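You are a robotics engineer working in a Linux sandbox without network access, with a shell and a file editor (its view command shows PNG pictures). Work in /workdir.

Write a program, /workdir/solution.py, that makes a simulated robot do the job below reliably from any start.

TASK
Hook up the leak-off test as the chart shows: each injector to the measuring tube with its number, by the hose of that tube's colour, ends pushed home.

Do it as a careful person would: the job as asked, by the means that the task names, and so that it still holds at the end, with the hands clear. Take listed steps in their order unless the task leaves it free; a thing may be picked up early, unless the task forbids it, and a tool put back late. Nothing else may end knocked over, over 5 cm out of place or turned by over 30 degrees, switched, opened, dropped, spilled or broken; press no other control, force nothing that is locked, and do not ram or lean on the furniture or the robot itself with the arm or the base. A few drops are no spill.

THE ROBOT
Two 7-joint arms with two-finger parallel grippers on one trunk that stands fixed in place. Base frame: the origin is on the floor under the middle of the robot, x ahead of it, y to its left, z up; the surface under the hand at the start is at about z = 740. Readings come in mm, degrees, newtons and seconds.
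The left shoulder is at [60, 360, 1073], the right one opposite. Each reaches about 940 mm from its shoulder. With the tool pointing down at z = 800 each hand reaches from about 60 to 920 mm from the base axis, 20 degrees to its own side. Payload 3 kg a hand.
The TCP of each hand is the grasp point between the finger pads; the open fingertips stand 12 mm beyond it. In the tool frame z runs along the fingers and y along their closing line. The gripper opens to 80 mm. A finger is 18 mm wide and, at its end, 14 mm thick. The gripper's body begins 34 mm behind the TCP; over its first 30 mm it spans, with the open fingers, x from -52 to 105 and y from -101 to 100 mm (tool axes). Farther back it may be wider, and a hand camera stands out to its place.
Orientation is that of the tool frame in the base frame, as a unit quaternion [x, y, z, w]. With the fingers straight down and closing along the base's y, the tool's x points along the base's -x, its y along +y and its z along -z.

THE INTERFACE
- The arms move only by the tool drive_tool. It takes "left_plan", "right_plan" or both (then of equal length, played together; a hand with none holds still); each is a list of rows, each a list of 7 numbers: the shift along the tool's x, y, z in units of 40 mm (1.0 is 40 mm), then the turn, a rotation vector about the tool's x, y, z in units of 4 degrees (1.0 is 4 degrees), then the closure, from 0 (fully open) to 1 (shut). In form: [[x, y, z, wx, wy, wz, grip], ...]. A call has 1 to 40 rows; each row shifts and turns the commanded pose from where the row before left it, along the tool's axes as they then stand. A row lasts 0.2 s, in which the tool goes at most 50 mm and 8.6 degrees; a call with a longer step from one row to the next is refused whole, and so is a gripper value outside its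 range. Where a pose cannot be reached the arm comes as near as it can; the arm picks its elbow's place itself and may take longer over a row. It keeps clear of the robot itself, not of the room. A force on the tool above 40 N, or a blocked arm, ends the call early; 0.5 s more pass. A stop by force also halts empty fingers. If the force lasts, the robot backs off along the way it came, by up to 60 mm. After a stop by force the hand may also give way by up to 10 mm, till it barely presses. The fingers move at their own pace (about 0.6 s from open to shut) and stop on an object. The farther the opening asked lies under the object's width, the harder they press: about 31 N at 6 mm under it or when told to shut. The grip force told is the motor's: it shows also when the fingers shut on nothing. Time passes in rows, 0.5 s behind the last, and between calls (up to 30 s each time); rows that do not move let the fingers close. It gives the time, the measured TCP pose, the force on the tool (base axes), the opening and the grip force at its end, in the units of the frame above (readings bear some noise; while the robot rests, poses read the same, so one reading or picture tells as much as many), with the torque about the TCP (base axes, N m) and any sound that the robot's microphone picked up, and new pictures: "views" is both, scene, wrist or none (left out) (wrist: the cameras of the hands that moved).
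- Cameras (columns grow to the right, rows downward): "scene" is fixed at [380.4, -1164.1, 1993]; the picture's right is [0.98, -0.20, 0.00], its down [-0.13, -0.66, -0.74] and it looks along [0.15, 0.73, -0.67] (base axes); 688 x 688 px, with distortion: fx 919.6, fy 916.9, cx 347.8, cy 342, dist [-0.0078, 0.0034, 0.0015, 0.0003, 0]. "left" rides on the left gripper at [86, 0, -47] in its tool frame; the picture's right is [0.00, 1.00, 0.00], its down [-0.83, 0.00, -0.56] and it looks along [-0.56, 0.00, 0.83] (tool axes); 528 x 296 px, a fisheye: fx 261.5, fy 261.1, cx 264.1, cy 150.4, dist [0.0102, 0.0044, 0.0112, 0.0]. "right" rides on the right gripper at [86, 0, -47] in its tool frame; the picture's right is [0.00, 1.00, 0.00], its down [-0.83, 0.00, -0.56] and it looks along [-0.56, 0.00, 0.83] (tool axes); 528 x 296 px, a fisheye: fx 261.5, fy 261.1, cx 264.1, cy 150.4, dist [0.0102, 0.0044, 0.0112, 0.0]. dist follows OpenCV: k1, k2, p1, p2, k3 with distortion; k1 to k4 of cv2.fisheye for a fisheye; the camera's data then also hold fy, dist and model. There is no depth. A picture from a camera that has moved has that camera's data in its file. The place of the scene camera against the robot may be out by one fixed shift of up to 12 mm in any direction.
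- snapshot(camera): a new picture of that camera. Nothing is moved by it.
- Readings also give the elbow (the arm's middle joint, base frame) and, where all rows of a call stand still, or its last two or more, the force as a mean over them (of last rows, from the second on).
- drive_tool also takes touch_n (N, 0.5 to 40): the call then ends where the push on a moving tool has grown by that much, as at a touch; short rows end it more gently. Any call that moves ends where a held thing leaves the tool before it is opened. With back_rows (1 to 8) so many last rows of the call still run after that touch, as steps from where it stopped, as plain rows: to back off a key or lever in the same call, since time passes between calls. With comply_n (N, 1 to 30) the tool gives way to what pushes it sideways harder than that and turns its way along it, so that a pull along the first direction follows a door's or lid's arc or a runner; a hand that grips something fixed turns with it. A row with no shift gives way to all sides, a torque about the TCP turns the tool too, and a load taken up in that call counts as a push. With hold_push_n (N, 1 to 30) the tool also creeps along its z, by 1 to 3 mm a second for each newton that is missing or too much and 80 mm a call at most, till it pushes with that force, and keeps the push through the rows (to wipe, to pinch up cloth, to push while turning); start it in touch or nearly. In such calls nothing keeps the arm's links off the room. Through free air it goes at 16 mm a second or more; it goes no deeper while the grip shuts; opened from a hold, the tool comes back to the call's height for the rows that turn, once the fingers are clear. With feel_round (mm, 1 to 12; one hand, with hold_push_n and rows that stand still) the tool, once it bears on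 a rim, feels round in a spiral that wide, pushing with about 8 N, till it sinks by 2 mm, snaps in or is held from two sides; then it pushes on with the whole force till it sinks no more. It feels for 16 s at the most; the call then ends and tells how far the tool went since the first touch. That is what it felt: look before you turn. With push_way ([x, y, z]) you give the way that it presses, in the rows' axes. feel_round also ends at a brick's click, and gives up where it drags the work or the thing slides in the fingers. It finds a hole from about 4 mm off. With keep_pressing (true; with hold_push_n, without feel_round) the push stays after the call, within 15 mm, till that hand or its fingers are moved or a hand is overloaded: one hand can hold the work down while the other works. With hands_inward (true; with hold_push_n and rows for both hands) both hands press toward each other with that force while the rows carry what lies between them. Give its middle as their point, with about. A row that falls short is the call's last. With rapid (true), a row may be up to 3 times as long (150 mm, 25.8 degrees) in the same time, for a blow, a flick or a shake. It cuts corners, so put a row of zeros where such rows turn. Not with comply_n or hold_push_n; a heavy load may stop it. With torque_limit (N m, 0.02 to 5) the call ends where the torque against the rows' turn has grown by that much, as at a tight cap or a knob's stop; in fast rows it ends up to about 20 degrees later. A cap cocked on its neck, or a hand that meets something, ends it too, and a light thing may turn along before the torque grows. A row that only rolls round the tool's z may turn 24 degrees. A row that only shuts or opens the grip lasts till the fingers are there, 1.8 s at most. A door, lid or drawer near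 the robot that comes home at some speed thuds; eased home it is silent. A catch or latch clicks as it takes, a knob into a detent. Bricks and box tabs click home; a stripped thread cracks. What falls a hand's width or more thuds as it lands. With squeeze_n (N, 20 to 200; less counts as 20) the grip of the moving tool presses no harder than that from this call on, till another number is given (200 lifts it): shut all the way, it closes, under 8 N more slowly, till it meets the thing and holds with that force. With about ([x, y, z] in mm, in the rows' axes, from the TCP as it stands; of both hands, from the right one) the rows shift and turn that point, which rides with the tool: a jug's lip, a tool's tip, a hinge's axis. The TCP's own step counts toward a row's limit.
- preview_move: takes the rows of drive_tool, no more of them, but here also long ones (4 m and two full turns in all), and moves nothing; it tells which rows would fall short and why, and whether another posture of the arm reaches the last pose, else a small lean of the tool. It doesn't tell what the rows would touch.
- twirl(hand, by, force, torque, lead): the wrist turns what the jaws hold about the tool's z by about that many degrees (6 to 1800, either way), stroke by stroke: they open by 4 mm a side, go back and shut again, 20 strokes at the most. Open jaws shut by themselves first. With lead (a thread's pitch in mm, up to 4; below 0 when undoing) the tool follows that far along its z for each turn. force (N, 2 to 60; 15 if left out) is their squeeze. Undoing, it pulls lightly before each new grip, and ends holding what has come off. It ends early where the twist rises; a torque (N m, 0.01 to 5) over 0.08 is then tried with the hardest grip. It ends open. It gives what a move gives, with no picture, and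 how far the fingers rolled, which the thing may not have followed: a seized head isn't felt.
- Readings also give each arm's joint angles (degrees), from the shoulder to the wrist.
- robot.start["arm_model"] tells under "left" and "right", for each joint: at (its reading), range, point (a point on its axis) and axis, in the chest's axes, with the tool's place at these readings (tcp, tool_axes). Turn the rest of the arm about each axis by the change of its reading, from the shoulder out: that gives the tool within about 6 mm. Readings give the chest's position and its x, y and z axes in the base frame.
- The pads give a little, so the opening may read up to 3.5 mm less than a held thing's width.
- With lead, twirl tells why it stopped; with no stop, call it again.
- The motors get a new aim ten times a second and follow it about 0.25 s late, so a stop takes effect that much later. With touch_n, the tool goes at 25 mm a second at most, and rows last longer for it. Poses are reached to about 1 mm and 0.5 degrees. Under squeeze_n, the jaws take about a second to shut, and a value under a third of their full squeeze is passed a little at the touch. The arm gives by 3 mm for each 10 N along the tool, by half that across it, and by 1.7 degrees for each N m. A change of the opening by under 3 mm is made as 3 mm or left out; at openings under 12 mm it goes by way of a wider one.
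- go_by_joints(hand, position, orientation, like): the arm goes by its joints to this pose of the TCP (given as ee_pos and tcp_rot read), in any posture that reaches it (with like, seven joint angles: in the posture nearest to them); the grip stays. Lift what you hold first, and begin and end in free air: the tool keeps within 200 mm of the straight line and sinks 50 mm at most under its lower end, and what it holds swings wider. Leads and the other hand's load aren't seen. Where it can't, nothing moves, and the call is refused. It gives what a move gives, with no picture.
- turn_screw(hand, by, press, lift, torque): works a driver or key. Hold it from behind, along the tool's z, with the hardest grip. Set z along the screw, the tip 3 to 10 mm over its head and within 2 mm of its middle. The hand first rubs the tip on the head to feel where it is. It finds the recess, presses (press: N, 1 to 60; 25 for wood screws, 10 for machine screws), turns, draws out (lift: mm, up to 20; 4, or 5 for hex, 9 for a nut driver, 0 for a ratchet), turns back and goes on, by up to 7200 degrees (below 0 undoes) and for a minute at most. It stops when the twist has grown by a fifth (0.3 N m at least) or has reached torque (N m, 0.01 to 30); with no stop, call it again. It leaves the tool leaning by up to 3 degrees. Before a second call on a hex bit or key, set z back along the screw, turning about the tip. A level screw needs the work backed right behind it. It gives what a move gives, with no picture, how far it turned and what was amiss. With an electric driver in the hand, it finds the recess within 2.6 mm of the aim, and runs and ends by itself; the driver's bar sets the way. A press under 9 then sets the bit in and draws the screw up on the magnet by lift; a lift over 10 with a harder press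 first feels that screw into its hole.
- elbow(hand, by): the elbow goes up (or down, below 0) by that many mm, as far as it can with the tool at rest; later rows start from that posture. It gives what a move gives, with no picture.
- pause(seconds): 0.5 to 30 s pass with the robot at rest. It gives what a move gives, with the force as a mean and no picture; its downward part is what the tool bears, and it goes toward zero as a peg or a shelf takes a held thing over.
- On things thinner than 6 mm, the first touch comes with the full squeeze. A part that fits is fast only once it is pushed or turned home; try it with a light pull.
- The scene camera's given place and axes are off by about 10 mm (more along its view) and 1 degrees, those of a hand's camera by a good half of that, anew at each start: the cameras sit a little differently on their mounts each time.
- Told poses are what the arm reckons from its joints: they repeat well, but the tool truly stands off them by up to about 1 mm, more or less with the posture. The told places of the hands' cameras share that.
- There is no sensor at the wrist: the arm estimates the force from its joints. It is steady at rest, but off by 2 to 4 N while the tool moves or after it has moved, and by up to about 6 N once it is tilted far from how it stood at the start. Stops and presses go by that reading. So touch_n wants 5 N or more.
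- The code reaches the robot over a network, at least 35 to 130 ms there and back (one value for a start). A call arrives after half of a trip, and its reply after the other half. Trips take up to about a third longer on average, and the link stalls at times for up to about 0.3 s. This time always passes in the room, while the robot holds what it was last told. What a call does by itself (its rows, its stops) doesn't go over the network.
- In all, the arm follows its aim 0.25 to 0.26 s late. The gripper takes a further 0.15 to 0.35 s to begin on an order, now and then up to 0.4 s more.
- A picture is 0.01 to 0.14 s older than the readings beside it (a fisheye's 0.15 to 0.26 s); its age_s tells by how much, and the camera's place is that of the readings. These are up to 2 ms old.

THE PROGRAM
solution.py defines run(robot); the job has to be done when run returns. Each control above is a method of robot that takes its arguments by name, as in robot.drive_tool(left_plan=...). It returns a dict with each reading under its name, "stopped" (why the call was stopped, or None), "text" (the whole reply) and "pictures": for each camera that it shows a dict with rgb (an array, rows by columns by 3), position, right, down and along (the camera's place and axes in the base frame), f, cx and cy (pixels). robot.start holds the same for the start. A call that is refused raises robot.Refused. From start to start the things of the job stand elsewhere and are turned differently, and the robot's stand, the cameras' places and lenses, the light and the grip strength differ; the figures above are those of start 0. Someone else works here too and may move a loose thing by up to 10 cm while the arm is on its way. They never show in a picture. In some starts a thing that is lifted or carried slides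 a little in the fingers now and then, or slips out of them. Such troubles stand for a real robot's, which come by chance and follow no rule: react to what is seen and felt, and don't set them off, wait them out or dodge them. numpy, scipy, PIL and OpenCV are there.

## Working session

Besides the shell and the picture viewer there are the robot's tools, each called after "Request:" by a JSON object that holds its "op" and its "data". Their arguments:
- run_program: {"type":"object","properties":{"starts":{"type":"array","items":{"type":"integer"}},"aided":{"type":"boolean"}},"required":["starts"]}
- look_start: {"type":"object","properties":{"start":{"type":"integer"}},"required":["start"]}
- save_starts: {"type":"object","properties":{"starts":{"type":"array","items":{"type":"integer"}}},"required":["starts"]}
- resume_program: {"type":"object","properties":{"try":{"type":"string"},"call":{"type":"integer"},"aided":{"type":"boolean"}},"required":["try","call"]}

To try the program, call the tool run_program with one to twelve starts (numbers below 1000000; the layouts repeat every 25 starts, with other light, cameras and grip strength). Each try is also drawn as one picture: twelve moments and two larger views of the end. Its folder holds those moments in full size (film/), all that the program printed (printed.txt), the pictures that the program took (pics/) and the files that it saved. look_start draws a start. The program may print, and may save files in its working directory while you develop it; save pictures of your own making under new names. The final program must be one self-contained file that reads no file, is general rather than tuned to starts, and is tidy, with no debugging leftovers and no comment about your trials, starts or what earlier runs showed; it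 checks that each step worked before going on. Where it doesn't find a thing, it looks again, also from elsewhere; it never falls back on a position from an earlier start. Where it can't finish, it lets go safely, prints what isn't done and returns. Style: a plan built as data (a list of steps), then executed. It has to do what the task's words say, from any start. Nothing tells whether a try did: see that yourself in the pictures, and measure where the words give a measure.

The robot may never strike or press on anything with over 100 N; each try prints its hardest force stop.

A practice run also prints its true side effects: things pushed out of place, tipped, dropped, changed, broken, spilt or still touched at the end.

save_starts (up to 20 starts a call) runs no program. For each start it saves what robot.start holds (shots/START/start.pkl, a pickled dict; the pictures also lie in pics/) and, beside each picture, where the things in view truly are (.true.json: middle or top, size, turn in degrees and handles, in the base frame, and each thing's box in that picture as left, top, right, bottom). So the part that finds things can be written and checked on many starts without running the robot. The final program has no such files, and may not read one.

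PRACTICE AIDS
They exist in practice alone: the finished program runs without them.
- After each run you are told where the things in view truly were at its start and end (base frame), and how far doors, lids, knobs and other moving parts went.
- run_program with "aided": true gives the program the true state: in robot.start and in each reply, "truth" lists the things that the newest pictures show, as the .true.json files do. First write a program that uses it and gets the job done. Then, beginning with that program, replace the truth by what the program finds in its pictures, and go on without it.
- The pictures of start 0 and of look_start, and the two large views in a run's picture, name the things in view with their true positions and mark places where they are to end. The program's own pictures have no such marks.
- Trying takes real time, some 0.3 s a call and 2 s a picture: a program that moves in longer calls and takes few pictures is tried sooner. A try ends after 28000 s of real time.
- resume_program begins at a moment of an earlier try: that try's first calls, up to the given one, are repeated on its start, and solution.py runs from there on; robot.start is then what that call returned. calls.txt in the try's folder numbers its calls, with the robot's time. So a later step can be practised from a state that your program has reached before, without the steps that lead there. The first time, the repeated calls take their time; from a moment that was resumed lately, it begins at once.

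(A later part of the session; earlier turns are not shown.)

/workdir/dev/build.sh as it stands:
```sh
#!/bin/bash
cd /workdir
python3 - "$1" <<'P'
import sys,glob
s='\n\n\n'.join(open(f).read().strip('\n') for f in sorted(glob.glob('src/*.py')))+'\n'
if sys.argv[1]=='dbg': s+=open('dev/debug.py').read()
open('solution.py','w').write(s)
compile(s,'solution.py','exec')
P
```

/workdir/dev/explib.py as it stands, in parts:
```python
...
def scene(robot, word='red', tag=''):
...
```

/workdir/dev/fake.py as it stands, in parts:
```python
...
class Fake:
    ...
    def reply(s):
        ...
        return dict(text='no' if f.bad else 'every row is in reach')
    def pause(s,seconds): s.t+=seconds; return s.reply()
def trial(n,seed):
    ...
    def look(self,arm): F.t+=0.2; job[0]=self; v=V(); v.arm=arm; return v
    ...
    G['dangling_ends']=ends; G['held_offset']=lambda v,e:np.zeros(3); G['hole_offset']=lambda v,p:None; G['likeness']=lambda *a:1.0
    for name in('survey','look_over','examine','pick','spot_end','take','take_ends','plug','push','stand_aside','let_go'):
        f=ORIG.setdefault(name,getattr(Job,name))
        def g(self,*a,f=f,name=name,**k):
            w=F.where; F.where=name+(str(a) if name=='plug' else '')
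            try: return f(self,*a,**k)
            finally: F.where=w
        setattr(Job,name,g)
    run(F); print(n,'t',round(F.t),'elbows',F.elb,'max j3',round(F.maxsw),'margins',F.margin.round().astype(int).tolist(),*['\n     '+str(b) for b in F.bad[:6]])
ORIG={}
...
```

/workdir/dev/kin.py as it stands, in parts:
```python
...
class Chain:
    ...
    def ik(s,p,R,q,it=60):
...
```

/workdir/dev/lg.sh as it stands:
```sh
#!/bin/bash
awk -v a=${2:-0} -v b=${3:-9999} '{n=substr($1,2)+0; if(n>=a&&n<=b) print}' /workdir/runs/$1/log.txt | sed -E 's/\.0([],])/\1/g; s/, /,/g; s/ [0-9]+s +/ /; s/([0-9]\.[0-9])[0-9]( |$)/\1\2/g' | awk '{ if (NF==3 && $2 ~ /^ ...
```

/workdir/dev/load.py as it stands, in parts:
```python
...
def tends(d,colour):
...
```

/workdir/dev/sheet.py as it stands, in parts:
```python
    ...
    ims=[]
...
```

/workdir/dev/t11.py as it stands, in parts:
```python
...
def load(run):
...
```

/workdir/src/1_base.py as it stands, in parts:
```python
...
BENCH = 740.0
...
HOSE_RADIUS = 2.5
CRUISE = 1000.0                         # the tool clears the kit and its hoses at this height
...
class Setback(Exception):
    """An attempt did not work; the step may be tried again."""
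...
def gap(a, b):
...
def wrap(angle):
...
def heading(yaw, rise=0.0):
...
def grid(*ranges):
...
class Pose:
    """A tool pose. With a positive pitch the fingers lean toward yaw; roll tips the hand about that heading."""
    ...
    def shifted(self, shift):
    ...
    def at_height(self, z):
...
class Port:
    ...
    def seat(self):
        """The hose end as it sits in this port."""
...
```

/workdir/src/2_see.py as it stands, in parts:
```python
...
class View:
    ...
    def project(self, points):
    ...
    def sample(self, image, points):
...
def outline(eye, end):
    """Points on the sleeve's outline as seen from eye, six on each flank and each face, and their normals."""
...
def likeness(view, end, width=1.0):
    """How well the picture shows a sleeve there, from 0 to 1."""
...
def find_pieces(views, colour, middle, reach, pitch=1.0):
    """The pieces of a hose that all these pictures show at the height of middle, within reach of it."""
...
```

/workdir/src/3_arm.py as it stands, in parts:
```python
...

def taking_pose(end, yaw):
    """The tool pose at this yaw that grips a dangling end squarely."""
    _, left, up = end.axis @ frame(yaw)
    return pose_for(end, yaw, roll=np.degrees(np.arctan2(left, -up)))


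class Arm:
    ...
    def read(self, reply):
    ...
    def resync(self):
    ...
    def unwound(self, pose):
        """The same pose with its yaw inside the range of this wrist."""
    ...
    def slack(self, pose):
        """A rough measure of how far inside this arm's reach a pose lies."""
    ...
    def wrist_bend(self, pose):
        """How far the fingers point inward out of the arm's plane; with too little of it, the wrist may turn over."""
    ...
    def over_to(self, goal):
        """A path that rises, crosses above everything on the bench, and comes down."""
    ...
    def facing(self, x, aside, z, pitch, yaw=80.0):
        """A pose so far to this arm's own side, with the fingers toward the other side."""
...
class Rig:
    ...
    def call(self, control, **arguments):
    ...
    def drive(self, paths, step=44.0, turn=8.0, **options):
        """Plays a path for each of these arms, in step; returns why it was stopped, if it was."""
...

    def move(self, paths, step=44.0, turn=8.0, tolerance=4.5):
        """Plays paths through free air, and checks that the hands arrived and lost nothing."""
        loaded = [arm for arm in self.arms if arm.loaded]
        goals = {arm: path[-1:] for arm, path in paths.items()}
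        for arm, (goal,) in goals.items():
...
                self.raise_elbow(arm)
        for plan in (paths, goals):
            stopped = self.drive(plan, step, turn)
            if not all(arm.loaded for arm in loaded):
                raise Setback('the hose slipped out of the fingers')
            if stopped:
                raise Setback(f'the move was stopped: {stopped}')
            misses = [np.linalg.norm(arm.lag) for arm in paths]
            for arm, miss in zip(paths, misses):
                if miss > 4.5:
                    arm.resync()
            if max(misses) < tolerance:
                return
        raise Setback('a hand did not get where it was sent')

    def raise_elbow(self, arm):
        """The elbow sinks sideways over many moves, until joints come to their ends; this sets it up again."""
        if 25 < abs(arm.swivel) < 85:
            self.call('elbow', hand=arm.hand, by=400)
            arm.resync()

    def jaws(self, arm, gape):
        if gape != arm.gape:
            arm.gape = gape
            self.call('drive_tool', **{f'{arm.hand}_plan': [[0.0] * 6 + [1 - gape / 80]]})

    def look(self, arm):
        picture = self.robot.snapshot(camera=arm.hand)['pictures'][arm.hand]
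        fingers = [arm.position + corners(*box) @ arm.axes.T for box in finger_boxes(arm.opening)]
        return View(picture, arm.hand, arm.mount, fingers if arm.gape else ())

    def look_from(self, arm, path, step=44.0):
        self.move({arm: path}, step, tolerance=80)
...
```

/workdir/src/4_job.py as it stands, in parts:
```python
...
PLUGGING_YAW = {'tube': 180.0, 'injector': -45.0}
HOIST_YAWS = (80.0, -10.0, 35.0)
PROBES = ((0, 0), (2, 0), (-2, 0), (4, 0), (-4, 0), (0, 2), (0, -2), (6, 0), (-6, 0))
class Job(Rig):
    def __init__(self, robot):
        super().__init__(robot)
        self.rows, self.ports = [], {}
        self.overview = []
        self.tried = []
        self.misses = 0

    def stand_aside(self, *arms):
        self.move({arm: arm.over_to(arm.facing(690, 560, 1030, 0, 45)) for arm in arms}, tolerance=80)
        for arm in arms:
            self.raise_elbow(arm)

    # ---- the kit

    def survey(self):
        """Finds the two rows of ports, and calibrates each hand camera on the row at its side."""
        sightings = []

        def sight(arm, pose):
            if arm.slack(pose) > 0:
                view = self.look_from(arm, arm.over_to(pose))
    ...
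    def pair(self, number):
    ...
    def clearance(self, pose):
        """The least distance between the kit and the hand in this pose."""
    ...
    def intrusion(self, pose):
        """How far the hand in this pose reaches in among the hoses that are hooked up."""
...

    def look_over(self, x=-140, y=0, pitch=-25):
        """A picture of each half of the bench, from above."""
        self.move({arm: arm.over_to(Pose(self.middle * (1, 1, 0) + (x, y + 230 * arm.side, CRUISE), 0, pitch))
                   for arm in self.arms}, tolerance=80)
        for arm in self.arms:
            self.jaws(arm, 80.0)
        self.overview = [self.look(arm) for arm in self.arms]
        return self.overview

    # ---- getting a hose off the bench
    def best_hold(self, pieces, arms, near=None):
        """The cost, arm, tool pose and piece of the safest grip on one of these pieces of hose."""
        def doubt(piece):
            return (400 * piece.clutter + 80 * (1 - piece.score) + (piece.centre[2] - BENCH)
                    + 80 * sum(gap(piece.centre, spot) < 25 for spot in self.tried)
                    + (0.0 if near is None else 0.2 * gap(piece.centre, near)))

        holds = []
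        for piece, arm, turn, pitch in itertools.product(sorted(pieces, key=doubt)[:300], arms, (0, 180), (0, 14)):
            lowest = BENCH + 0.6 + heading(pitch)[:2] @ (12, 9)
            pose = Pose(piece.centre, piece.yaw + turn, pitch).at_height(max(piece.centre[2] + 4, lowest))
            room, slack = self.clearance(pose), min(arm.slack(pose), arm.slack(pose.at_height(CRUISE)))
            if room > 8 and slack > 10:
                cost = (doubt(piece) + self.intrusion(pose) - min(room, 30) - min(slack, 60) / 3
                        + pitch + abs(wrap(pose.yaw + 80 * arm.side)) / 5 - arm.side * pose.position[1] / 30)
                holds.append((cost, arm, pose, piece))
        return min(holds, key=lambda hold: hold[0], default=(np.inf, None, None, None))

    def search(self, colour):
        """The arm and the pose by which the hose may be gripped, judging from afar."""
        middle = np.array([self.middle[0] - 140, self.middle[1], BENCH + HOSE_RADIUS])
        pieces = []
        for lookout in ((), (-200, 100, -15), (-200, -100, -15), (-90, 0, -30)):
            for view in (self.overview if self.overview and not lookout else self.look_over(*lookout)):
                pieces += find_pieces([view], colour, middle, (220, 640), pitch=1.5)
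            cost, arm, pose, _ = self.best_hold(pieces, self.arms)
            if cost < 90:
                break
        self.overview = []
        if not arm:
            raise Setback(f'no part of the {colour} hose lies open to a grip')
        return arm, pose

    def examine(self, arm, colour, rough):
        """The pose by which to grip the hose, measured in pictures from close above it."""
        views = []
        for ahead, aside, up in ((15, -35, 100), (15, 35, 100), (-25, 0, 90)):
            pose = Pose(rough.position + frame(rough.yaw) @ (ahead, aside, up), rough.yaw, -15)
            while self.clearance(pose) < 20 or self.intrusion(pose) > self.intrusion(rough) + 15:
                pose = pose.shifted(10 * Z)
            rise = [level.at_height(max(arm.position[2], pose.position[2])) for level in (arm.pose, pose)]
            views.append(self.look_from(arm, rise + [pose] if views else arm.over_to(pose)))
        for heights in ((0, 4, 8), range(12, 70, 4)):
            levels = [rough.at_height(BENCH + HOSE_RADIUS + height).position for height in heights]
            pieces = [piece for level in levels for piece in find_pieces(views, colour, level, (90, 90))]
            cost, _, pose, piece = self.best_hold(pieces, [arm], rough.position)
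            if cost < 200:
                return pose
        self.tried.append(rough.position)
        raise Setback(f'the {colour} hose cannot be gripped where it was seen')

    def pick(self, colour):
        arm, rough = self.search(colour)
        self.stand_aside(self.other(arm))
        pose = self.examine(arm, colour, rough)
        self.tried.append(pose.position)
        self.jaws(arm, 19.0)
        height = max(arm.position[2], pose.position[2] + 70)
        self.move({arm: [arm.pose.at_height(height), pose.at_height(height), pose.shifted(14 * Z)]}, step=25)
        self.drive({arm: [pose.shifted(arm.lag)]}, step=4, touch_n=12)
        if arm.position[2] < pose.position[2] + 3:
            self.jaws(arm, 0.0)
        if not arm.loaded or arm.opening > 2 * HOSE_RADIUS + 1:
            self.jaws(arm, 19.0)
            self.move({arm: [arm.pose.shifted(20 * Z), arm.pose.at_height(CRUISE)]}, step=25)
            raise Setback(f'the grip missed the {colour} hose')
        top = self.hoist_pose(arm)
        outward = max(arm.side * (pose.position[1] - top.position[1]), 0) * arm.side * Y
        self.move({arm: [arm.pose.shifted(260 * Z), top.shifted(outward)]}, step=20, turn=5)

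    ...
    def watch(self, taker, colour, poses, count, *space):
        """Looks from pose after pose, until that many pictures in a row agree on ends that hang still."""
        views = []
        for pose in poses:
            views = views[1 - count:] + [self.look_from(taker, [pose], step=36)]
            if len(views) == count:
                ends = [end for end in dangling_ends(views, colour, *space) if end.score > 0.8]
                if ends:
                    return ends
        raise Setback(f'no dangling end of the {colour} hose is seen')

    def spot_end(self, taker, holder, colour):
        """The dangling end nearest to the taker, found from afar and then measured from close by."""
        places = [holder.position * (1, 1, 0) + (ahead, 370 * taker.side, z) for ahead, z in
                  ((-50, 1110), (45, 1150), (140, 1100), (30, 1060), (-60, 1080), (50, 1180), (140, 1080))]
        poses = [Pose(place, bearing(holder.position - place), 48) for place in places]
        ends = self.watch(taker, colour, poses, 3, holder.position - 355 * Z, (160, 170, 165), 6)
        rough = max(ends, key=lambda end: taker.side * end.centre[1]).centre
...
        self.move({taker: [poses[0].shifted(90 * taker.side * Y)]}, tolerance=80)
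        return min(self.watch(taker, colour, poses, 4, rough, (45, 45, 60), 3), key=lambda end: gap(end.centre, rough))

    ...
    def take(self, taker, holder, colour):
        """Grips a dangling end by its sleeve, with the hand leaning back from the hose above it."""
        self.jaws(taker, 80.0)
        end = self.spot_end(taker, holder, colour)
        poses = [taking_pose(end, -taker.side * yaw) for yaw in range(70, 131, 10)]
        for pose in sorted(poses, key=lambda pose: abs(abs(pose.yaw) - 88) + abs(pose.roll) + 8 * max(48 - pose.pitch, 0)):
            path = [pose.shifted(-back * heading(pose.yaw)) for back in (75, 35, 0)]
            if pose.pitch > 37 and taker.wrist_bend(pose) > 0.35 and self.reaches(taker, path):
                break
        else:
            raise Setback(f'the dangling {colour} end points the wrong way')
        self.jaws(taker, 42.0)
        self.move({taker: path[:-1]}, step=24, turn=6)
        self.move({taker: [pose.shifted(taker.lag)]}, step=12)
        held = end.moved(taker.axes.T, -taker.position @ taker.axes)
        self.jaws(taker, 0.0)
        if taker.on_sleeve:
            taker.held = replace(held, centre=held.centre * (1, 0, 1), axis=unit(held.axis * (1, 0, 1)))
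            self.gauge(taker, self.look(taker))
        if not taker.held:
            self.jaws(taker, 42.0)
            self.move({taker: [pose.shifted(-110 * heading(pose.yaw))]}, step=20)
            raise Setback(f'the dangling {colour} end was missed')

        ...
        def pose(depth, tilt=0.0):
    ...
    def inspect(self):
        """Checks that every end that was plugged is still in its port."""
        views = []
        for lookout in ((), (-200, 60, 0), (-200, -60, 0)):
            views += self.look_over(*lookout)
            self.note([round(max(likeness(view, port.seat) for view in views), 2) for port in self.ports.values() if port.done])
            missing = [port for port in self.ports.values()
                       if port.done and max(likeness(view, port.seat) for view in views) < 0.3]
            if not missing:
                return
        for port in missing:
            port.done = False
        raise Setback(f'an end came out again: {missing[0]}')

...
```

```bash
cd /workdir
python3 - <<'E'
s=open('src/3_arm.py').read()
a=s.index("    def move(self"); b=s.index("    def jaws(self")
s=s[:a]+'''    def move(self, paths, step=44.0, turn=8.0, tolerance=4.5):
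        """Plays paths through free air, and checks that the hands arrived and lost nothing."""
        loaded = [arm for arm in self.arms if arm.loaded]
        goals = {arm: path[-1:] for arm, path in paths.items()}
        for arm, (goal,) in goals.items():
            if arm.position[2] > CRUISE - 50 and gap(arm.position, goal.position) > 150:
                self.raise_elbow(arm)
        for plan in (paths, goals):
            stopped = self.drive(plan, step, turn)
            if not all(arm.loaded for arm in loaded):
                raise Setback('the hose slipped out of the fingers')
            if stopped:
                raise Setback(f'the move was stopped: {stopped}')
            misses = {arm: np.linalg.norm(arm.lag) for arm in paths}
            for arm in paths:
                if misses[arm] > 4.5:
                    arm.resync()
            if max(misses.values()) < tolerance:
                return
        arm = max(misses, key=misses.get)
        if not self.drive({arm: [arm.pose.at_height(max(arm.position[2], CRUISE + 120))]}, step=20):
            self.go_upright(arm, arm.facing(600, max(arm.side * arm.position[1], 100), max(arm.position[2], CRUISE + 120), 28))
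        raise Setback('a hand did not get where it was sent')

    def raise_elbow(self, arm):
        """The elbow sinks sideways as the hand turns, which would bring joints to their ends in time."""
        if 25 < abs(arm.swivel) < 85:
            self.call('elbow', hand=arm.hand, by=400)
            arm.resync()

    def go_upright(self, arm, pose):
        """Goes by the joints to a pose in free air, which undoes any twist of shoulder or wrist."""
        self.call('go_by_joints', hand=arm.hand, position=pose.position.tolist(),
                  orientation=Rotation.from_matrix(pose.axes).as_quat().tolist(), like=[0, 20, 0, 105, 0, 60, -45])
        arm.pose = arm.unwound(pose)
        arm.resync()

'''+s[b:]
open('src/3_arm.py','w').write(s)
s=open('src/4_job.py').read()
a=s.index("    def stand_aside("); b=s.index("    # ---- the kit")
s=s[:a]+'''    def stand_aside(self, *arms):
        rests = {arm: arm.facing(690, 560, 1030, 0, 45) for arm in arms}
        self.move({arm: arm.over_to(rest) for arm, rest in rests.items()}, tolerance=80)
        for arm, rest in rests.items():
            if abs(arm.swivel) > 25:
                self.go_upright(arm, rest)

'''+s[b:]
s=s.replace('''        self.move({arm: [arm.pose.at_height(height), pose.at_height(height), pose.shifted(14 * Z)]}, step=25)
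''','''        self.move({arm: [arm.pose.at_height(height), pose.at_height(height)]}, step=30)
        self.raise_elbow(arm)
        self.move({arm: [pose.shifted(14 * Z)]}, step=25)
''')
s=s.replace('''        for pose in poses:
            views = views[1 - count:]''','''        for pose in (pose for pose in poses if taker.slack(pose) > 10):
            views = views[1 - count:]''')
s=s.replace('''        poses = [Pose(rough - 70''','''XXX''')
s=s.replace('''        yaws = -taker.side * np.array([122, 97, 71, 45, 80, 112, 82, 50, 90])
        poses = [Pose(rough - 80 * heading(yaw) + 55 * Z, yaw, 22) for yaw in yaws]
        self.move({taker: [poses[0].shifted(90 * taker.side * Y)]}, tolerance=80)
''','''        poses = [viewing_pose(rough, -taker.side * yaw) for yaw in (45, 71, 97, 122, 85, 50, 80, 110, 65)]
        self.move({taker: [viewing_pose(rough, -taker.side * 80).shifted(80 * taker.side * Y)]}, tolerance=80)
''')
s=s.replace('''            path = [pose.shifted(-back * heading(pose.yaw)) for back in (75, 35, 0)]
            if pose.pitch > 37 and taker.wrist_bend(pose) > 0.35 and''','''            path = [viewing_pose(end.centre, pose.yaw)] + [pose.shifted(-back * heading(pose.yaw)) for back in (60, 35, 0)]
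            if pose.pitch > 37 and taker.wrist_bend(pose) > 0.42 and''')
s=s.replace('''        end = self.spot_end(taker, holder, colour)
''','''        end = self.spot_end(taker, holder, colour)
        self.raise_elbow(taker)
''')
open('src/4_job.py','w').write(s)
s=open('src/3_arm.py').read()
s=s.replace('''def taking_pose(''','''def viewing_pose(point, yaw):
    """The tool pose at this yaw whose camera sees a dangling end from close by."""
    return Pose(point - 80 * heading(yaw) + 55 * Z, yaw, 22)


def taking_pose(''')
open('src/3_arm.py','w').write(s)
s=open('dev/fake.py').read()
s=s.replace("    def pause(","""    def go_by_joints(s,hand,position,orientation,like):
        s.byj=getattr(s,'byj',0)+1; s.t+=3; s.cmd[hand]=np.array(position),Rotation.from_quat(orientation).as_matrix(); s.q[hand]=s.ch[hand].ik(*s.cmd[hand],np.radians(like))[0]; return s.reply()
    def pause(""").replace("'elbows',F.elb,","'elbows',F.elb,'byj',getattr(F,'byj',0),")
open('dev/fake.py','w').write(s)
E
python3 dev/fake.py "range(0,25)" 2>&1 | grep -v "wrong way" | uniq -c | cut -c1-150
```

```text
      1 0 t 663 elbows 2 byj 4 max j3 40 margins [99, 53, 99, 32, 58, 34, 43]
      1 1 t 664 elbows 2 byj 5 max j3 75 margins [84, 51, 89, 31, 53, 12, 47]
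      1 2 t 587 elbows 1 byj 4 max j3 34 margins [99, 47, 99, 27, 62, 30, 42]
      8 Setback: no part of the blue hose lies open to a grip
      1 Not done: blue hose to tube 2
      1 Not done: blue hose to injector 2
      1 3 t 578 elbows 5 byj 3 max j3 66 margins [99, 47, 98, 29, 40, 19, 44]
      1 4 t 596 elbows 2 byj 4 max j3 34 margins [99, 46, 99, 18, 61, 31, 42]
      1 5 t 589 elbows 2 byj 3 max j3 31 margins [99, 36, 99, 22, 70, 33, 48] 
      1      ('examine', 'r', [812, -387, 1000], [1, 63, -4, 28, -2, 102, -27], 13)
      1 6 t 597 elbows 4 byj 4 max j3 37 margins [99, 49, 99, 36, 72, 24, 49]
      1 7 t 618 elbows 2 byj 4 max j3 35 margins [99, 59, 99, 27, 60, 32, 43]
      1 8 t 598 elbows 4 byj 4 max j3 48 margins [99, 58, 99, 27, 60, 17, 44]
      1 9 t 599 elbows 2 byj 5 max j3 35 margins [99, 51, 99, 22, 62, 35, 44]
      1 10 t 650 elbows 2 byj 5 max j3 36 margins [99, 58, 99, 24, 60, 33, 38]
      1 11 t 597 elbows 2 byj 3 max j3 47 margins [99, 43, 99, 39, 67, 17, 46]
      1 12 t 600 elbows 4 byj 4 max j3 38 margins [99, 58, 99, 33, 61, 27, 44]
      1 13 t 598 elbows 4 byj 4 max j3 34 margins [99, 50, 99, 25, 72, 35, 47]
      1 14 t 591 elbows 2 byj 3 max j3 42 margins [99, 57, 99, 30, 59, 38, 43]
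      1 15 t 589 elbows 1 byj 4 max j3 31 margins [99, 59, 99, 28, 62, 32, 44]
      1 16 t 591 elbows 2 byj 4 max j3 31 margins [99, 54, 99, 32, 61, 31, 44]
      1 17 t 600 elbows 5 byj 3 max j3 50 margins [99, 54, 99, 15, 59, 15, 31]
      1 18 t 588 elbows 1 byj 3 max j3 32 margins [99, 59, 99, 28, 61, 33, 45]
      8 Setback: no part of the blue hose lies open to a grip
      1 Not done: blue hose to tube 2
      1 Not done: blue hose to injector 2
      1 19 t 569 elbows 2 byj 4 max j3 36 margins [99, 36, 99, 22, 71, 38, 47] 
      1      ('look_over', 'r', [707, -125, 999], [15, 62, 5, 27, 5, 117, 20], 4)
      1 20 t 606 elbows 5 byj 3 max j3 42 margins [99, 55, 99, 21, 62, 37, 9]
      1 21 t 594 elbows 2 byj 5 max j3 35 margins [99, 51, 99, 19, 62, 29, 43]
      1 22 t 595 elbows 4 byj 3 max j3 33 margins [99, 39, 99, 27, 74, 36, 39]
      1 23 t 592 elbows 4 byj 2 max j3 45 margins [99, 58, 99, 16, 52, 22, 42]
      1 24 t 589 elbows 1 byj 3 max j3 34 margins [99, 49, 99, 30, 74, 32, 48]
```

```bash
cd /workdir && python3 - <<'E'
import cv2,glob,numpy as np,json
ims=[]
for s in (3,19):
    f=glob.glob(f'shots/{s}/pics/*scene.png')[0]; T=json.load(open(f[:-4]+'.true.json')); T=T.get('things',T) if isinstance(T,dict) else T
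    for t in T:
        if t['name'].startswith('blue'): print(s,t['name'],t.get('centre'),np.array(t.get('corners',[])).astype(int).tolist())
    ims.append(cv2.imread(f))
cv2.imwrite('v/a.png',np.hstack(ims))
E
dev/lg.sh 014_start3 170 235 200
```

```text
3 blue hose [713.0, 69.0, 743.0] [[731, 174, 742], [692, 177, 742], [688, -51, 747], [735, -66, 747]]
3 blue hose end [681.0, -70.0, 747.0] []
3 blue hose end [729.0, -86.0, 747.0] []
19 blue hose [713.0, 350.0, 743.0] [[698, 460, 742], [677, 235, 747], [723, 214, 747], [733, 457, 742]]
19 blue hose end [669.0, 216.0, 747.0] []
19 blue hose end [714.0, 195.0, 747.0] []
#170 drive R P([710,-167,957] 180 -40) err [-2.1,9.1,-9.8] F [-0.1,-0.9,-1.2] o 25.9 [12,23,2,114,-75,12,-97]
#172 drive R P([765,-167,892] 180 -40) err [0.6,-2.8,5.4] F [-1.9,-8,11.7] o 25.9 [8,37,2,102,-72,6,-100]
#173 drive R P([765,-167,892] 180 -40) err [1.1,-2.3,4.9] F [-1.5,-12.8,19.5] o 25.9 [9,37,1,102,-73,6,-99]
#173 XX unplug a hand did not get where it was sent
#173 unplug t1
#174 drive R P([710,-167,957] 180 -40) err [-1.7,9.4,-10.9] F [-0.4,-1.6,-0.6] o 25.9 [11,24,3,114,-75,14,-97]
#176 drive R P([765,-167,892] 180 -40) err [0.8,-3.2,5.6] F [-0.8,-7.8,10.7] o 25.9 [7,37,3,102,-74,6,-99]
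#177 drive R P([765,-167,892] 180 -40) err [0.7,-3,4.7] F [-0.8,-11.3,18.3] o 25.9 [8,37,2,102,-74,7,-98]
#177 XX unplug a hand did not get where it was sent
#177 let_go
#178 drive R P([450,-480,1110] 45 15) err [-4.6,23.3,8.6] F [0.4,-0.3,0.1] o 25.9 [-13,-34,-5,146,8,59,-65]
#180 drive L P([627,200,820] -80 0) err [8.8,11.4,-12.3] F [0.4,0.9,0.4] o 12.9 [131,-71,-108,111,-79,67,-23]
#184 pick blue
#189 -> best_hold [inf None None None]
#192 -> best_hold [inf None None None]
#195 -> best_hold [inf None None None]
#196 !! LR ['left hand out of reach,approached as far as the arm can: row 5 (row 5: joint 1 at its end (1 is at the shoulder); short by 35.0 mm and 4.0 degrees)']
#196 drive L P([707,137,1000] 0 -30) err [-28.1,-24.6,-0.4] F [0.4,1.1,2.5] o 79.5 [164,-76,-90,57,-59,116,47]
#197 !! LR ['left hand out of reach,approached as far as the arm can: row 1 (row 1: joint 1 at its end (1 is at the shoulder); short by 37.0 mm and 4.0 degrees)']
#197 drive L P([707,137,1000] 0 -30) err [-27.8,-23.9,-0.4] F [-0.1,1.2,2.6] o 79.5 [164,-76,-90,57,-59,116,47]
#197 XX pick a hand did not get where it was sent
#197 pick blue
#197 -> best_hold [inf None None None]
#200 -> best_hold [inf None None None]
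#203 -> best_hold [inf None None None]
#204 !! LR ['left hand out of reach,approached as far as the arm can: row 5 (row 5: joint 1 at its end (1 is at the shoulder); short by 35.0 mm and 4.0 degrees)']
#204 drive L P([707,137,1000] 0 -30) err [-26.5,-21.7,-0.4] F [1.2,1.1,0.3] o 79.5 [164,-77,-89,57,-61,117,47]
#205 !! LR ['left hand out of reach,approached as far as the arm can: row 1 (row 1: joint 1 at its end (1 is at the shoulder); short by 33.0 mm and 4.0 degrees)']
#205 drive L P([707,137,1000] 0 -30) err [-26.1,-21.4,-0.7] F [1.1,0.4,0.6] o 79.5 [164,-76,-91,57,-59,116,46]
#205 XX pick a hand did not get where it was sent
#205 pick blue
#205 -> best_hold [inf None None None]
#208 -> best_hold [inf None None None]
#211 -> best_hold [inf None None None]
#212 !! LR ['left hand out of reach,approached as far as the arm can: row 5 (row 5: joint 1 at its end (1 is at the shoulder); short by 35.0 mm and 4.0 degrees)']
#212 drive L P([707,137,1000] 0 -30) err [-28,-23.1,0.3] F [-0.1,0.1,-0.1] o 79.5 [164,-75,-93,57,-57,115,47]
#213 !! LR ['left hand out of reach,approached as far as the arm can: row 1 (row 1: joint 1 at its end (1 is at the shoulder); short by 34.0 mm and 4.0 degrees)']
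#213 drive L P([707,137,1000] 0 -30) err [-26.9,-21.3,0.1] F [-0.2,-0.3,-0.3] o 79.5 [164,-75,-93,57,-57,115,46]
#213 XX pick a hand did not get where it was sent
#213 pick blue
#213 -> best_hold [inf None None None]
#216 -> best_hold [inf None None None]
#219 -> best_hold [inf None None None]
#220 !! LR ['left hand out of reach,approached as far as the arm can: row 5 (row 5: joint 1 at its end (1 is at the shoulder); short by 35.0 mm and 4.0 degrees)']
#220 drive L P([707,137,1000] 0 -30) err [-27.4,-24.3,-0.4] F [0.7,1.6,0.2] o 79.5 [164,-76,-91,57,-59,116,47]
#221 !! LR ['left hand out of reach,approached as far as the arm can: row 1 (row 1: joint 1 at its end (1 is at the shoulder); short by 36.0 mm and 4.0 degrees)']
#221 drive L P([707,137,1000] 0 -30) err [-27.4,-24.2,-0.5] F [0.7,1.6,0.2] o 79.5 [164,-76,-91,57,-59,116,47]
#221 XX pick a hand did not get where it was sent
#221 pick blue
#221 -> best_hold [inf None None None]
#224 -> best_hold [inf None None None]
#227 -> best_hold [inf None None None]
#228 !! LR ['left hand out of reach,approached as far as the arm can: row 5 (row 5: joint 1 at its end (1 is at the shoulder); short by 37.0 mm and 4.0 degrees)']
#228 drive L P([707,137,1000] 0 -30) err [-29.2,-25.2,0.1] F [0.7,2,-1.1] o 79.5 [164,-74,-93,58,-56,114,46]
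#229 !! LR ['left hand out of reach,approached as far as the arm can: row 1 (row 1: joint 1 at its end (1 is at the shoulder); short by 39.0 mm and 4.0 degrees)']
#229 drive L P([707,137,1000] 0 -30) err [-28.5,-24.4,0.3] F [0.6,1.4,-0.8] o 79.5 [164,-74,-93,57,-56,115,46]
#229 XX pick a hand did not get where it was sent
#229 pick blue
#229 -> best_hold [inf None None None]
#232 -> best_hold [inf None None None]
#235 -> best_hold [inf None None None]
```

View /workdir/v/a.png

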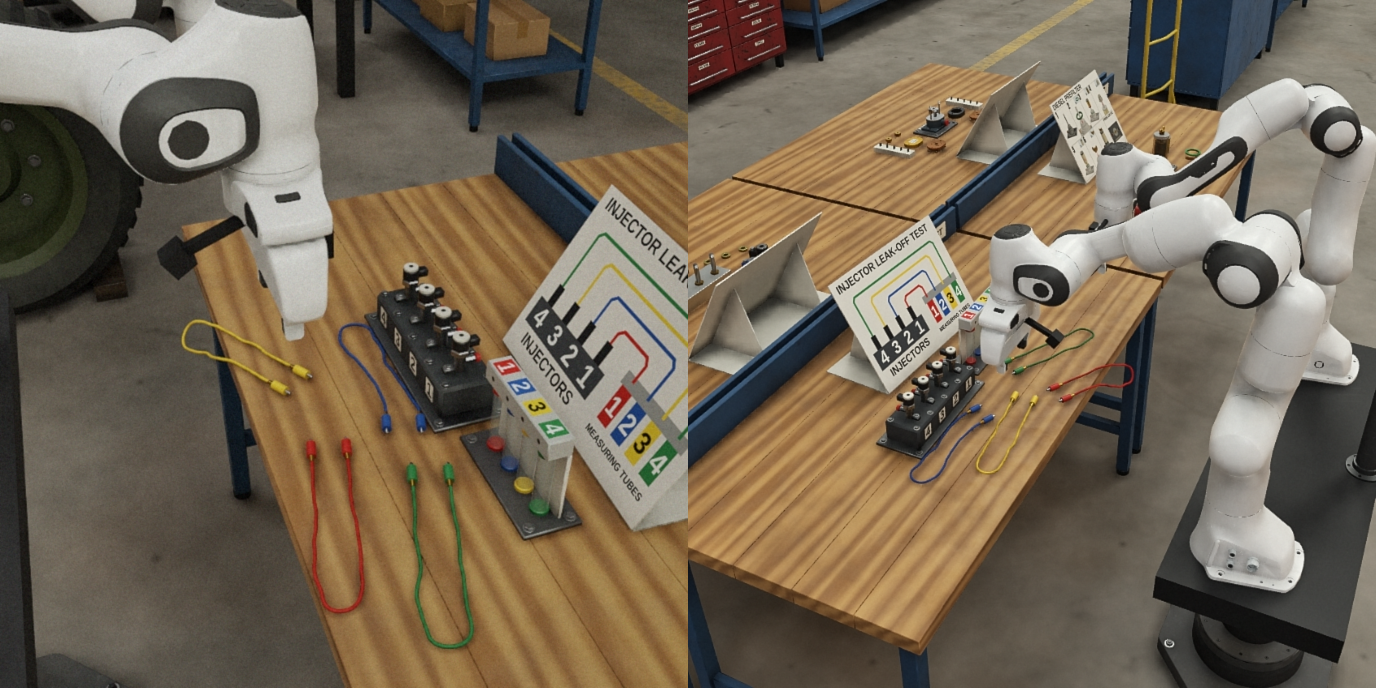

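```bash
cd /workdir && cat > dev/t25.py <<'E'
exec(open('/workdir/dev/load.py').read())
get,job=load('runs/014_start3'); ns=[n for n in get.V if 184<n<=195]; print(ns)
middle = np.array([job.middle[0] - 140, job.middle[1], BENCH + HOSE_RADIUS]); ims=[]
for n in ns:
    v=get(n)
    if v.hand!='left': continue
    P=find_pieces([v],'blue',middle,(220,640),pitch=1.5)
    print(n,len(P),[(p.centre[:2].astype(int).tolist(),int(p.yaw),round(p.score,2),round(p.clutter,2)) for p in P if p.centre[1]>160][:12])
    pts=np.array([620,-120,742.5])+grid(np.arange(0,160,.5),np.arange(0,360,.5),[0])[:,:,0]
    a=v.sample(v.rgb,pts)[:,:,::-1]; b=np.dstack([v.sample(v.paint['blue'],pts)*255]*3).astype(np.uint8); ims.append(np.hstack([a,b]))
cv2.imwrite('v/a.png',np.vstack(ims))
for x in (690,700,710,720):
  for yaw in (0,15,-15,30,-30,180): print(x,yaw,round(job.clearance(Pose(np.array([x,200,753.]),yaw))),end=' | ')
E
python3 dev/t25.py
```

```text
[188, 189, 191, 192, 194, 195]
188 44 [([700, 182], 22, 0.65, 0.0), ([705, 183], 15, 0.68, 0.0), ([711, 183], 0, 0.67, 0.0), ([714, 183], 172, 0.67, 0.0), ([726, 179], 142, 0.65, 0.03), ([738, 161], 105, 0.85, 0.2)]
191 34 [([702, 183], 15, 0.5, 0.0), ([715, 185], 165, 0.6, 0.0), ([718, 183], 157, 0.66, 0.0), ([736, 167], 112, 0.88, 0.2), ([738, 161], 97, 0.9, 0.2)]
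194 42 [([687, 165], 67, 0.72, -0.0), ([694, 177], 45, 0.63, 0.0), ([700, 182], 30, 0.6, 0.0), ([705, 183], 15, 0.64, 0.0), ([712, 185], 0, 0.66, 0.0), ([718, 183], 165, 0.65, 0.0), ([724, 180], 150, 0.66, 0.0), ([727, 179], 142, 0.66, 0.03)]
690 0 13 | 690 15 8 | 690 -15 17 | 690 30 0 | 690 -30 15 | 690 180 0 | 700 0 3 | 700 15 0 | 700 -15 7 | 700 30 0 | 700 -30 5 | 700 180 0 | 710 0 0 | 710 15 0 | 710 -15 0 | 710 30 0 | 710 -30 2 | 710 180 0 | 720 0 0 | 720 15 0 | 720 -15 0 | 720 30 0 | 720 -30 0 | 720 180 0 | 
```

View /workdir/v/a.png

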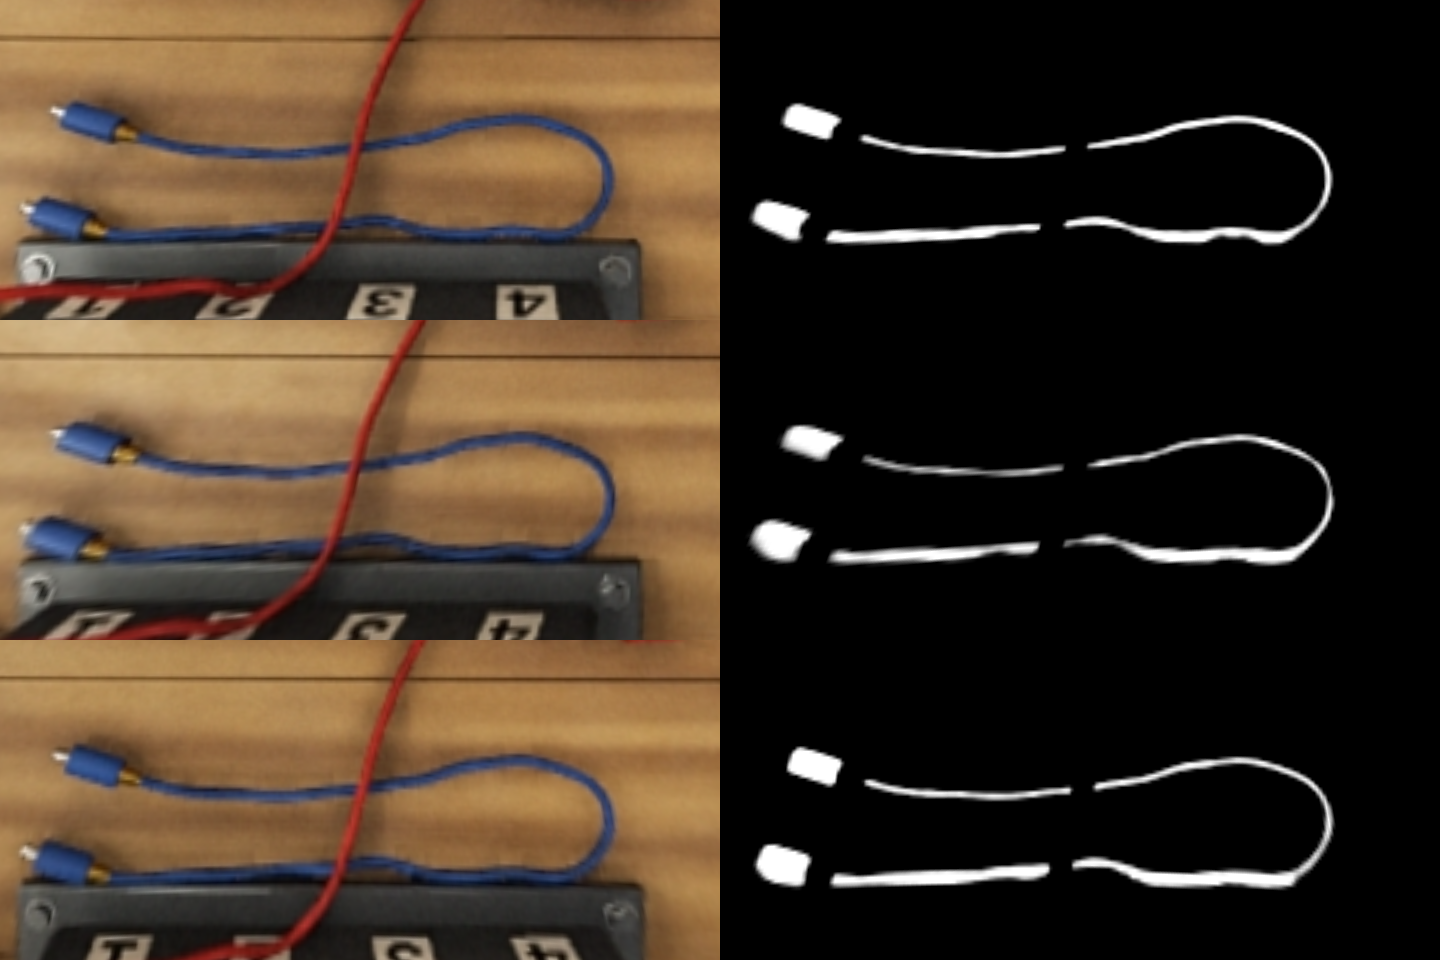

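```bash
cd /workdir && python3 - <<'E'
s=open('src/4_job.py').read()
a=s.index("        holds = []\n        for piece, arm, turn"); b=s.index("    def examine(")
s=s[:a]+'''        holds = []
        for piece, arm, turn, (skew, pitch) in itertools.product(sorted(pieces, key=doubt)[:150], arms, (0, 180), LEANS):
            lowest = BENCH + 0.6 + heading(pitch)[:2] @ (12, 9)
            pose = Pose(piece.centre, piece.yaw + turn + skew, pitch).at_height(max(piece.centre[2] + 4, lowest))
            slack = min(arm.slack(pose), arm.slack(pose.at_height(CRUISE)))
            if slack > 10 and (room := self.clearance(pose)) > 8:
                cost = (doubt(piece) + self.intrusion(pose) - min(room, 30) - min(slack, 60) / 3 + pitch + abs(skew)
                        + abs(wrap(pose.yaw + 80 * arm.side)) / 5 - arm.side * pose.position[1] / 30)
                holds.append((cost, arm, pose, piece))
        return min(holds, key=lambda hold: hold[0], default=(np.inf, None, None, None))

    def search(self, colour):
        """The arm and the pose by which the hose may be gripped, judging from afar."""
        middle = np.array([self.middle[0] - 140, self.middle[1], BENCH + HOSE_RADIUS])
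        holds = []
        for lookout in ((), (-200, 100, -15), (-200, -100, -15), (-100, 0, -25)):
            views = self.overview if self.overview and not lookout else self.look_over(*lookout)
            pieces = [piece for view in views for piece in find_pieces([view], colour, middle, (220, 640), pitch=1.5)]
            holds.append(self.best_hold(pieces, self.arms))
            if holds[-1][0] < 90:
                break
        self.overview = []
        _, arm, pose, _ = min(holds, key=lambda hold: hold[0])
        if not arm:
            raise Setback(f'no part of the {colour} hose lies open to a grip')
        return arm, pose

'''+s[b:]
s=s.replace("HOIST_YAWS =","LEANS = ((0, 0), (0, 12), (0, 20), (-18, 12), (18, 12), (-18, 20), (18, 20))    # skew and pitch of a grip on the bench\nHOIST_YAWS =")
open('src/4_job.py','w').write(s)
E
cat > dev/t26.py <<'E'
exec(open('/workdir/dev/load.py').read())
import collections
get,job=load('runs/014_start3')
middle = np.array([job.middle[0] - 140, job.middle[1], BENCH + HOSE_RADIUS])
for ns in ((188,189),(191,192),(194,195)):
    t=time.time(); c,arm,pose,piece=job.best_hold([p for n in ns for p in find_pieces([get(n)],'blue',middle,(220,640),pitch=1.5)],job.arms); print(round(c),arm.hand,pose,job.clearance(pose),round(time.time()-t,1))
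for s in (0,3,9,13,16,22):
    get,job=load(f'runs/014_start{s}'); S=collections.defaultdict(list)
    N=[n for n,d in get.V.items() if abs(d['pose'][0][2]-1000)<1 and d['pose'][1]==0 and d['pose'][2]==-25 and d['hand']=='left' and n+1 in get.V]
    for n in N[:12]:
        V=[get(n),get(n+1)]
        for port in job.ports.values():
            seated=any(gap(c,port.seat.centre)<4 for v in V for c,a,t in tends(v.d,port.colour))
            S[seated].append((max(likeness(v,port.seat,2.5) for v in V),port.kind[0]+str(port.number)))
    print(s,'seated',[f'{k}:{x:.2f}' for x,k in sorted(set(S[True]))[:8]],'empty',[f'{k}:{x:.2f}' for x,k in sorted(S[False])[-3:]])
E
python3 dev/t26.py
```

```text
28 left Pose(position=array([714.1       , 183.6       , 754.95449274]), yaw=np.float64(352.5), pitch=20, roll=0.0) 9.502498885679495 1.6
46 left Pose(position=array([702.1       , 183.6       , 754.95449274]), yaw=np.float64(15.0), pitch=20, roll=0.0) 8.85918271914845 1.4
31 left Pose(position=array([712.6       , 185.1       , 754.95449274]), yaw=np.float64(0.0), pitch=20, roll=0.0) 9.393128533048252 1.4
0 seated [] empty ['t4:0.00', 't4:0.00', 't4:0.00']
3 seated ['t1:1.00'] empty ['t3:0.00', 't4:0.00', 't4:0.00']
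9 seated [] empty ['t4:0.00', 't4:0.00', 't4:0.00']
13 seated ['i1:0.75', 'i1:0.83', 't1:1.00'] empty ['t4:0.00', 't4:0.00', 't4:0.00']
16 seated ['i4:0.00', 't4:0.19', 'i2:0.96', 't2:1.00', 'i2:1.00', 't2:1.00'] empty ['t4:0.00', 't4:0.00', 't4:0.00']
22 seated ['i3:0.16', 't3:0.45', 't2:0.89', 'i1:0.91', 'i2:0.94', 'i2:0.94', 'i1:0.97', 'i1:0.98'] empty ['t4:0.00', 't4:0.00', 't4:0.00']
```

```bash
cd /workdir && cat > dev/t27.py <<'E'
exec(open('/workdir/dev/load.py').read())
def crop(v,end,k=4,w=90):
    u=v.project(end.centre); M=np.array([[k,0,w-k*u[0]],[0,k,w-k*u[1]]],float); S=(2*w,2*w)
    a=cv2.warpAffine(v.rgb[:,:,::-1],M,S,flags=cv2.INTER_CUBIC); b=cv2.warpAffine(np.dstack([v.paint[end.colour]*255]*2+[v.paint[end.colour]*255*v.open+120*(1-v.open)]).astype(np.uint8),M,S)
    for p in v.project(outline(v.eye,end)[0]):
        for im in (a,b): cv2.circle(im,tuple((M@[*p,1]).round().astype(int).tolist()),1,(255,0,255),-1)
    cv2.putText(a,f'{v.n} {likeness(v,end,2.5):.2f}',(2,14),0,0.5,(255,255,255))
    return np.hstack([a,b])
ims=[]
for s,num in ((16,4),(22,3),(22,2),(13,1)):
    get,job=load(f'runs/014_start{s}')
    N=[n for n,d in get.V.items() if abs(d['pose'][0][2]-1000)<1 and d['pose'][1]==0 and d['pose'][2]==-25 and d['hand']=='left' and n+1 in get.V]
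    for n in N:
        V=[get(n),get(n+1)]
        if all(any(gap(c,port.seat.centre)<4 for v in V for c,a,t in tends(v.d,port.colour)) for port in job.pair(num)):
            ims.append(np.hstack([crop(v,port.seat) for port in job.pair(num) for v in V])); break
cv2.imwrite('v/a.png',np.vstack(ims))
E
python3 dev/t27.py
```

```text
(no output)
```

View /workdir/v/a.png

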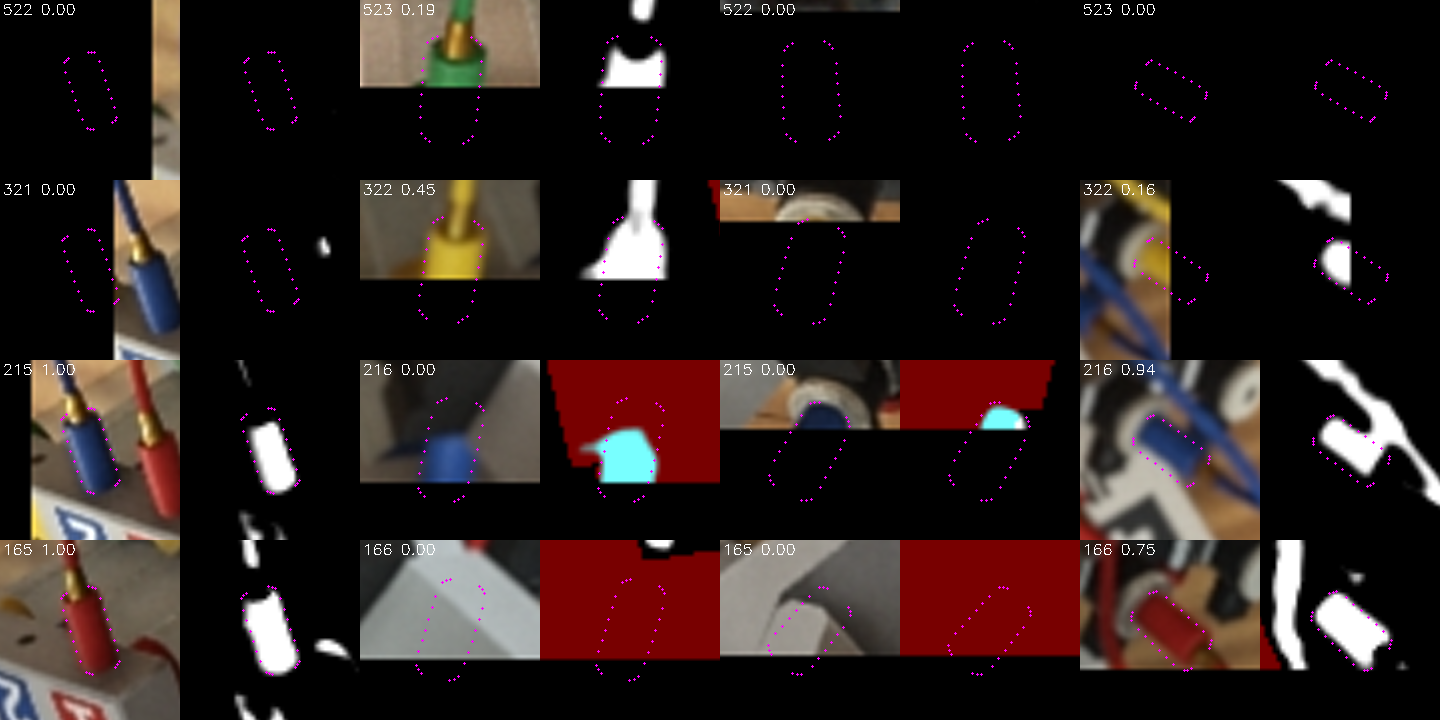

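```bash
cd /workdir && python3 - <<'E'
s=open('src/4_job.py').read()
s=s.replace("        self.overview = []\n        self.tried","        self.tried")
s=s.replace("def look_over(self, x=-140, y=0, pitch=-25):","def look_over(self, x, y, pitch):")
s=s.replace('''        self.overview = [self.look(arm) for arm in self.arms]
        return self.overview
''','''        return [self.look(arm) for arm in self.arms]
''')
s=s.replace('''        for lookout in ((), (-200, 100, -15), (-200, -100, -15), (-100, 0, -25)):
            views = self.overview if self.overview and not lookout else self.look_over(*lookout)
''','''        for lookout in ((-140, 0, -25), (-200, 100, -15), (-200, -100, -15), (-100, 0, -25)):
            views = self.look_over(*lookout)
''')
s=s.replace("        self.overview = []\n","")
s=s.replace("for lookout in ((), (-200, 60, 0), (-200, -60, 0)):","for lookout in ((-150, 0, 10), (-190, 70, 15), (-190, -70, 15)):")
s=s.replace("likeness(view, port.seat) for view in views) < 0.3]","likeness(view, port.seat, 2.5) for view in views) < 0.4]")
s=s.replace("round(max(likeness(view, port.seat) for view in views), 2)","round(max(likeness(view, port.seat, 2.5) for view in views), 2)")
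open('src/4_job.py','w').write(s)
E
grep -n overview src/*.py; python3 dev/fake.py "[0,1]" 2>&1 | uniq -c | cut -c1-150; dev/build.sh dbg; python3 -c "
import runpy; runpy.run_path('solution.py'); print('ok')"; rm -f log.txt; cp -r src src_019
```

```text
      1 Setback: the dangling red end points the wrong way
      2 Setback: the dangling green end points the wrong way
      1 0 t 667 elbows 2 byj 3 max j3 40 margins [99, 53, 99, 32, 58, 34, 43]
      1 Setback: the dangling red end points the wrong way
      1 Setback: the dangling blue end points the wrong way
      1 Setback: the dangling green end points the wrong way
      1 1 t 666 elbows 2 byj 3 max j3 36 margins [99, 52, 99, 31, 42, 26, 47]
ok
```

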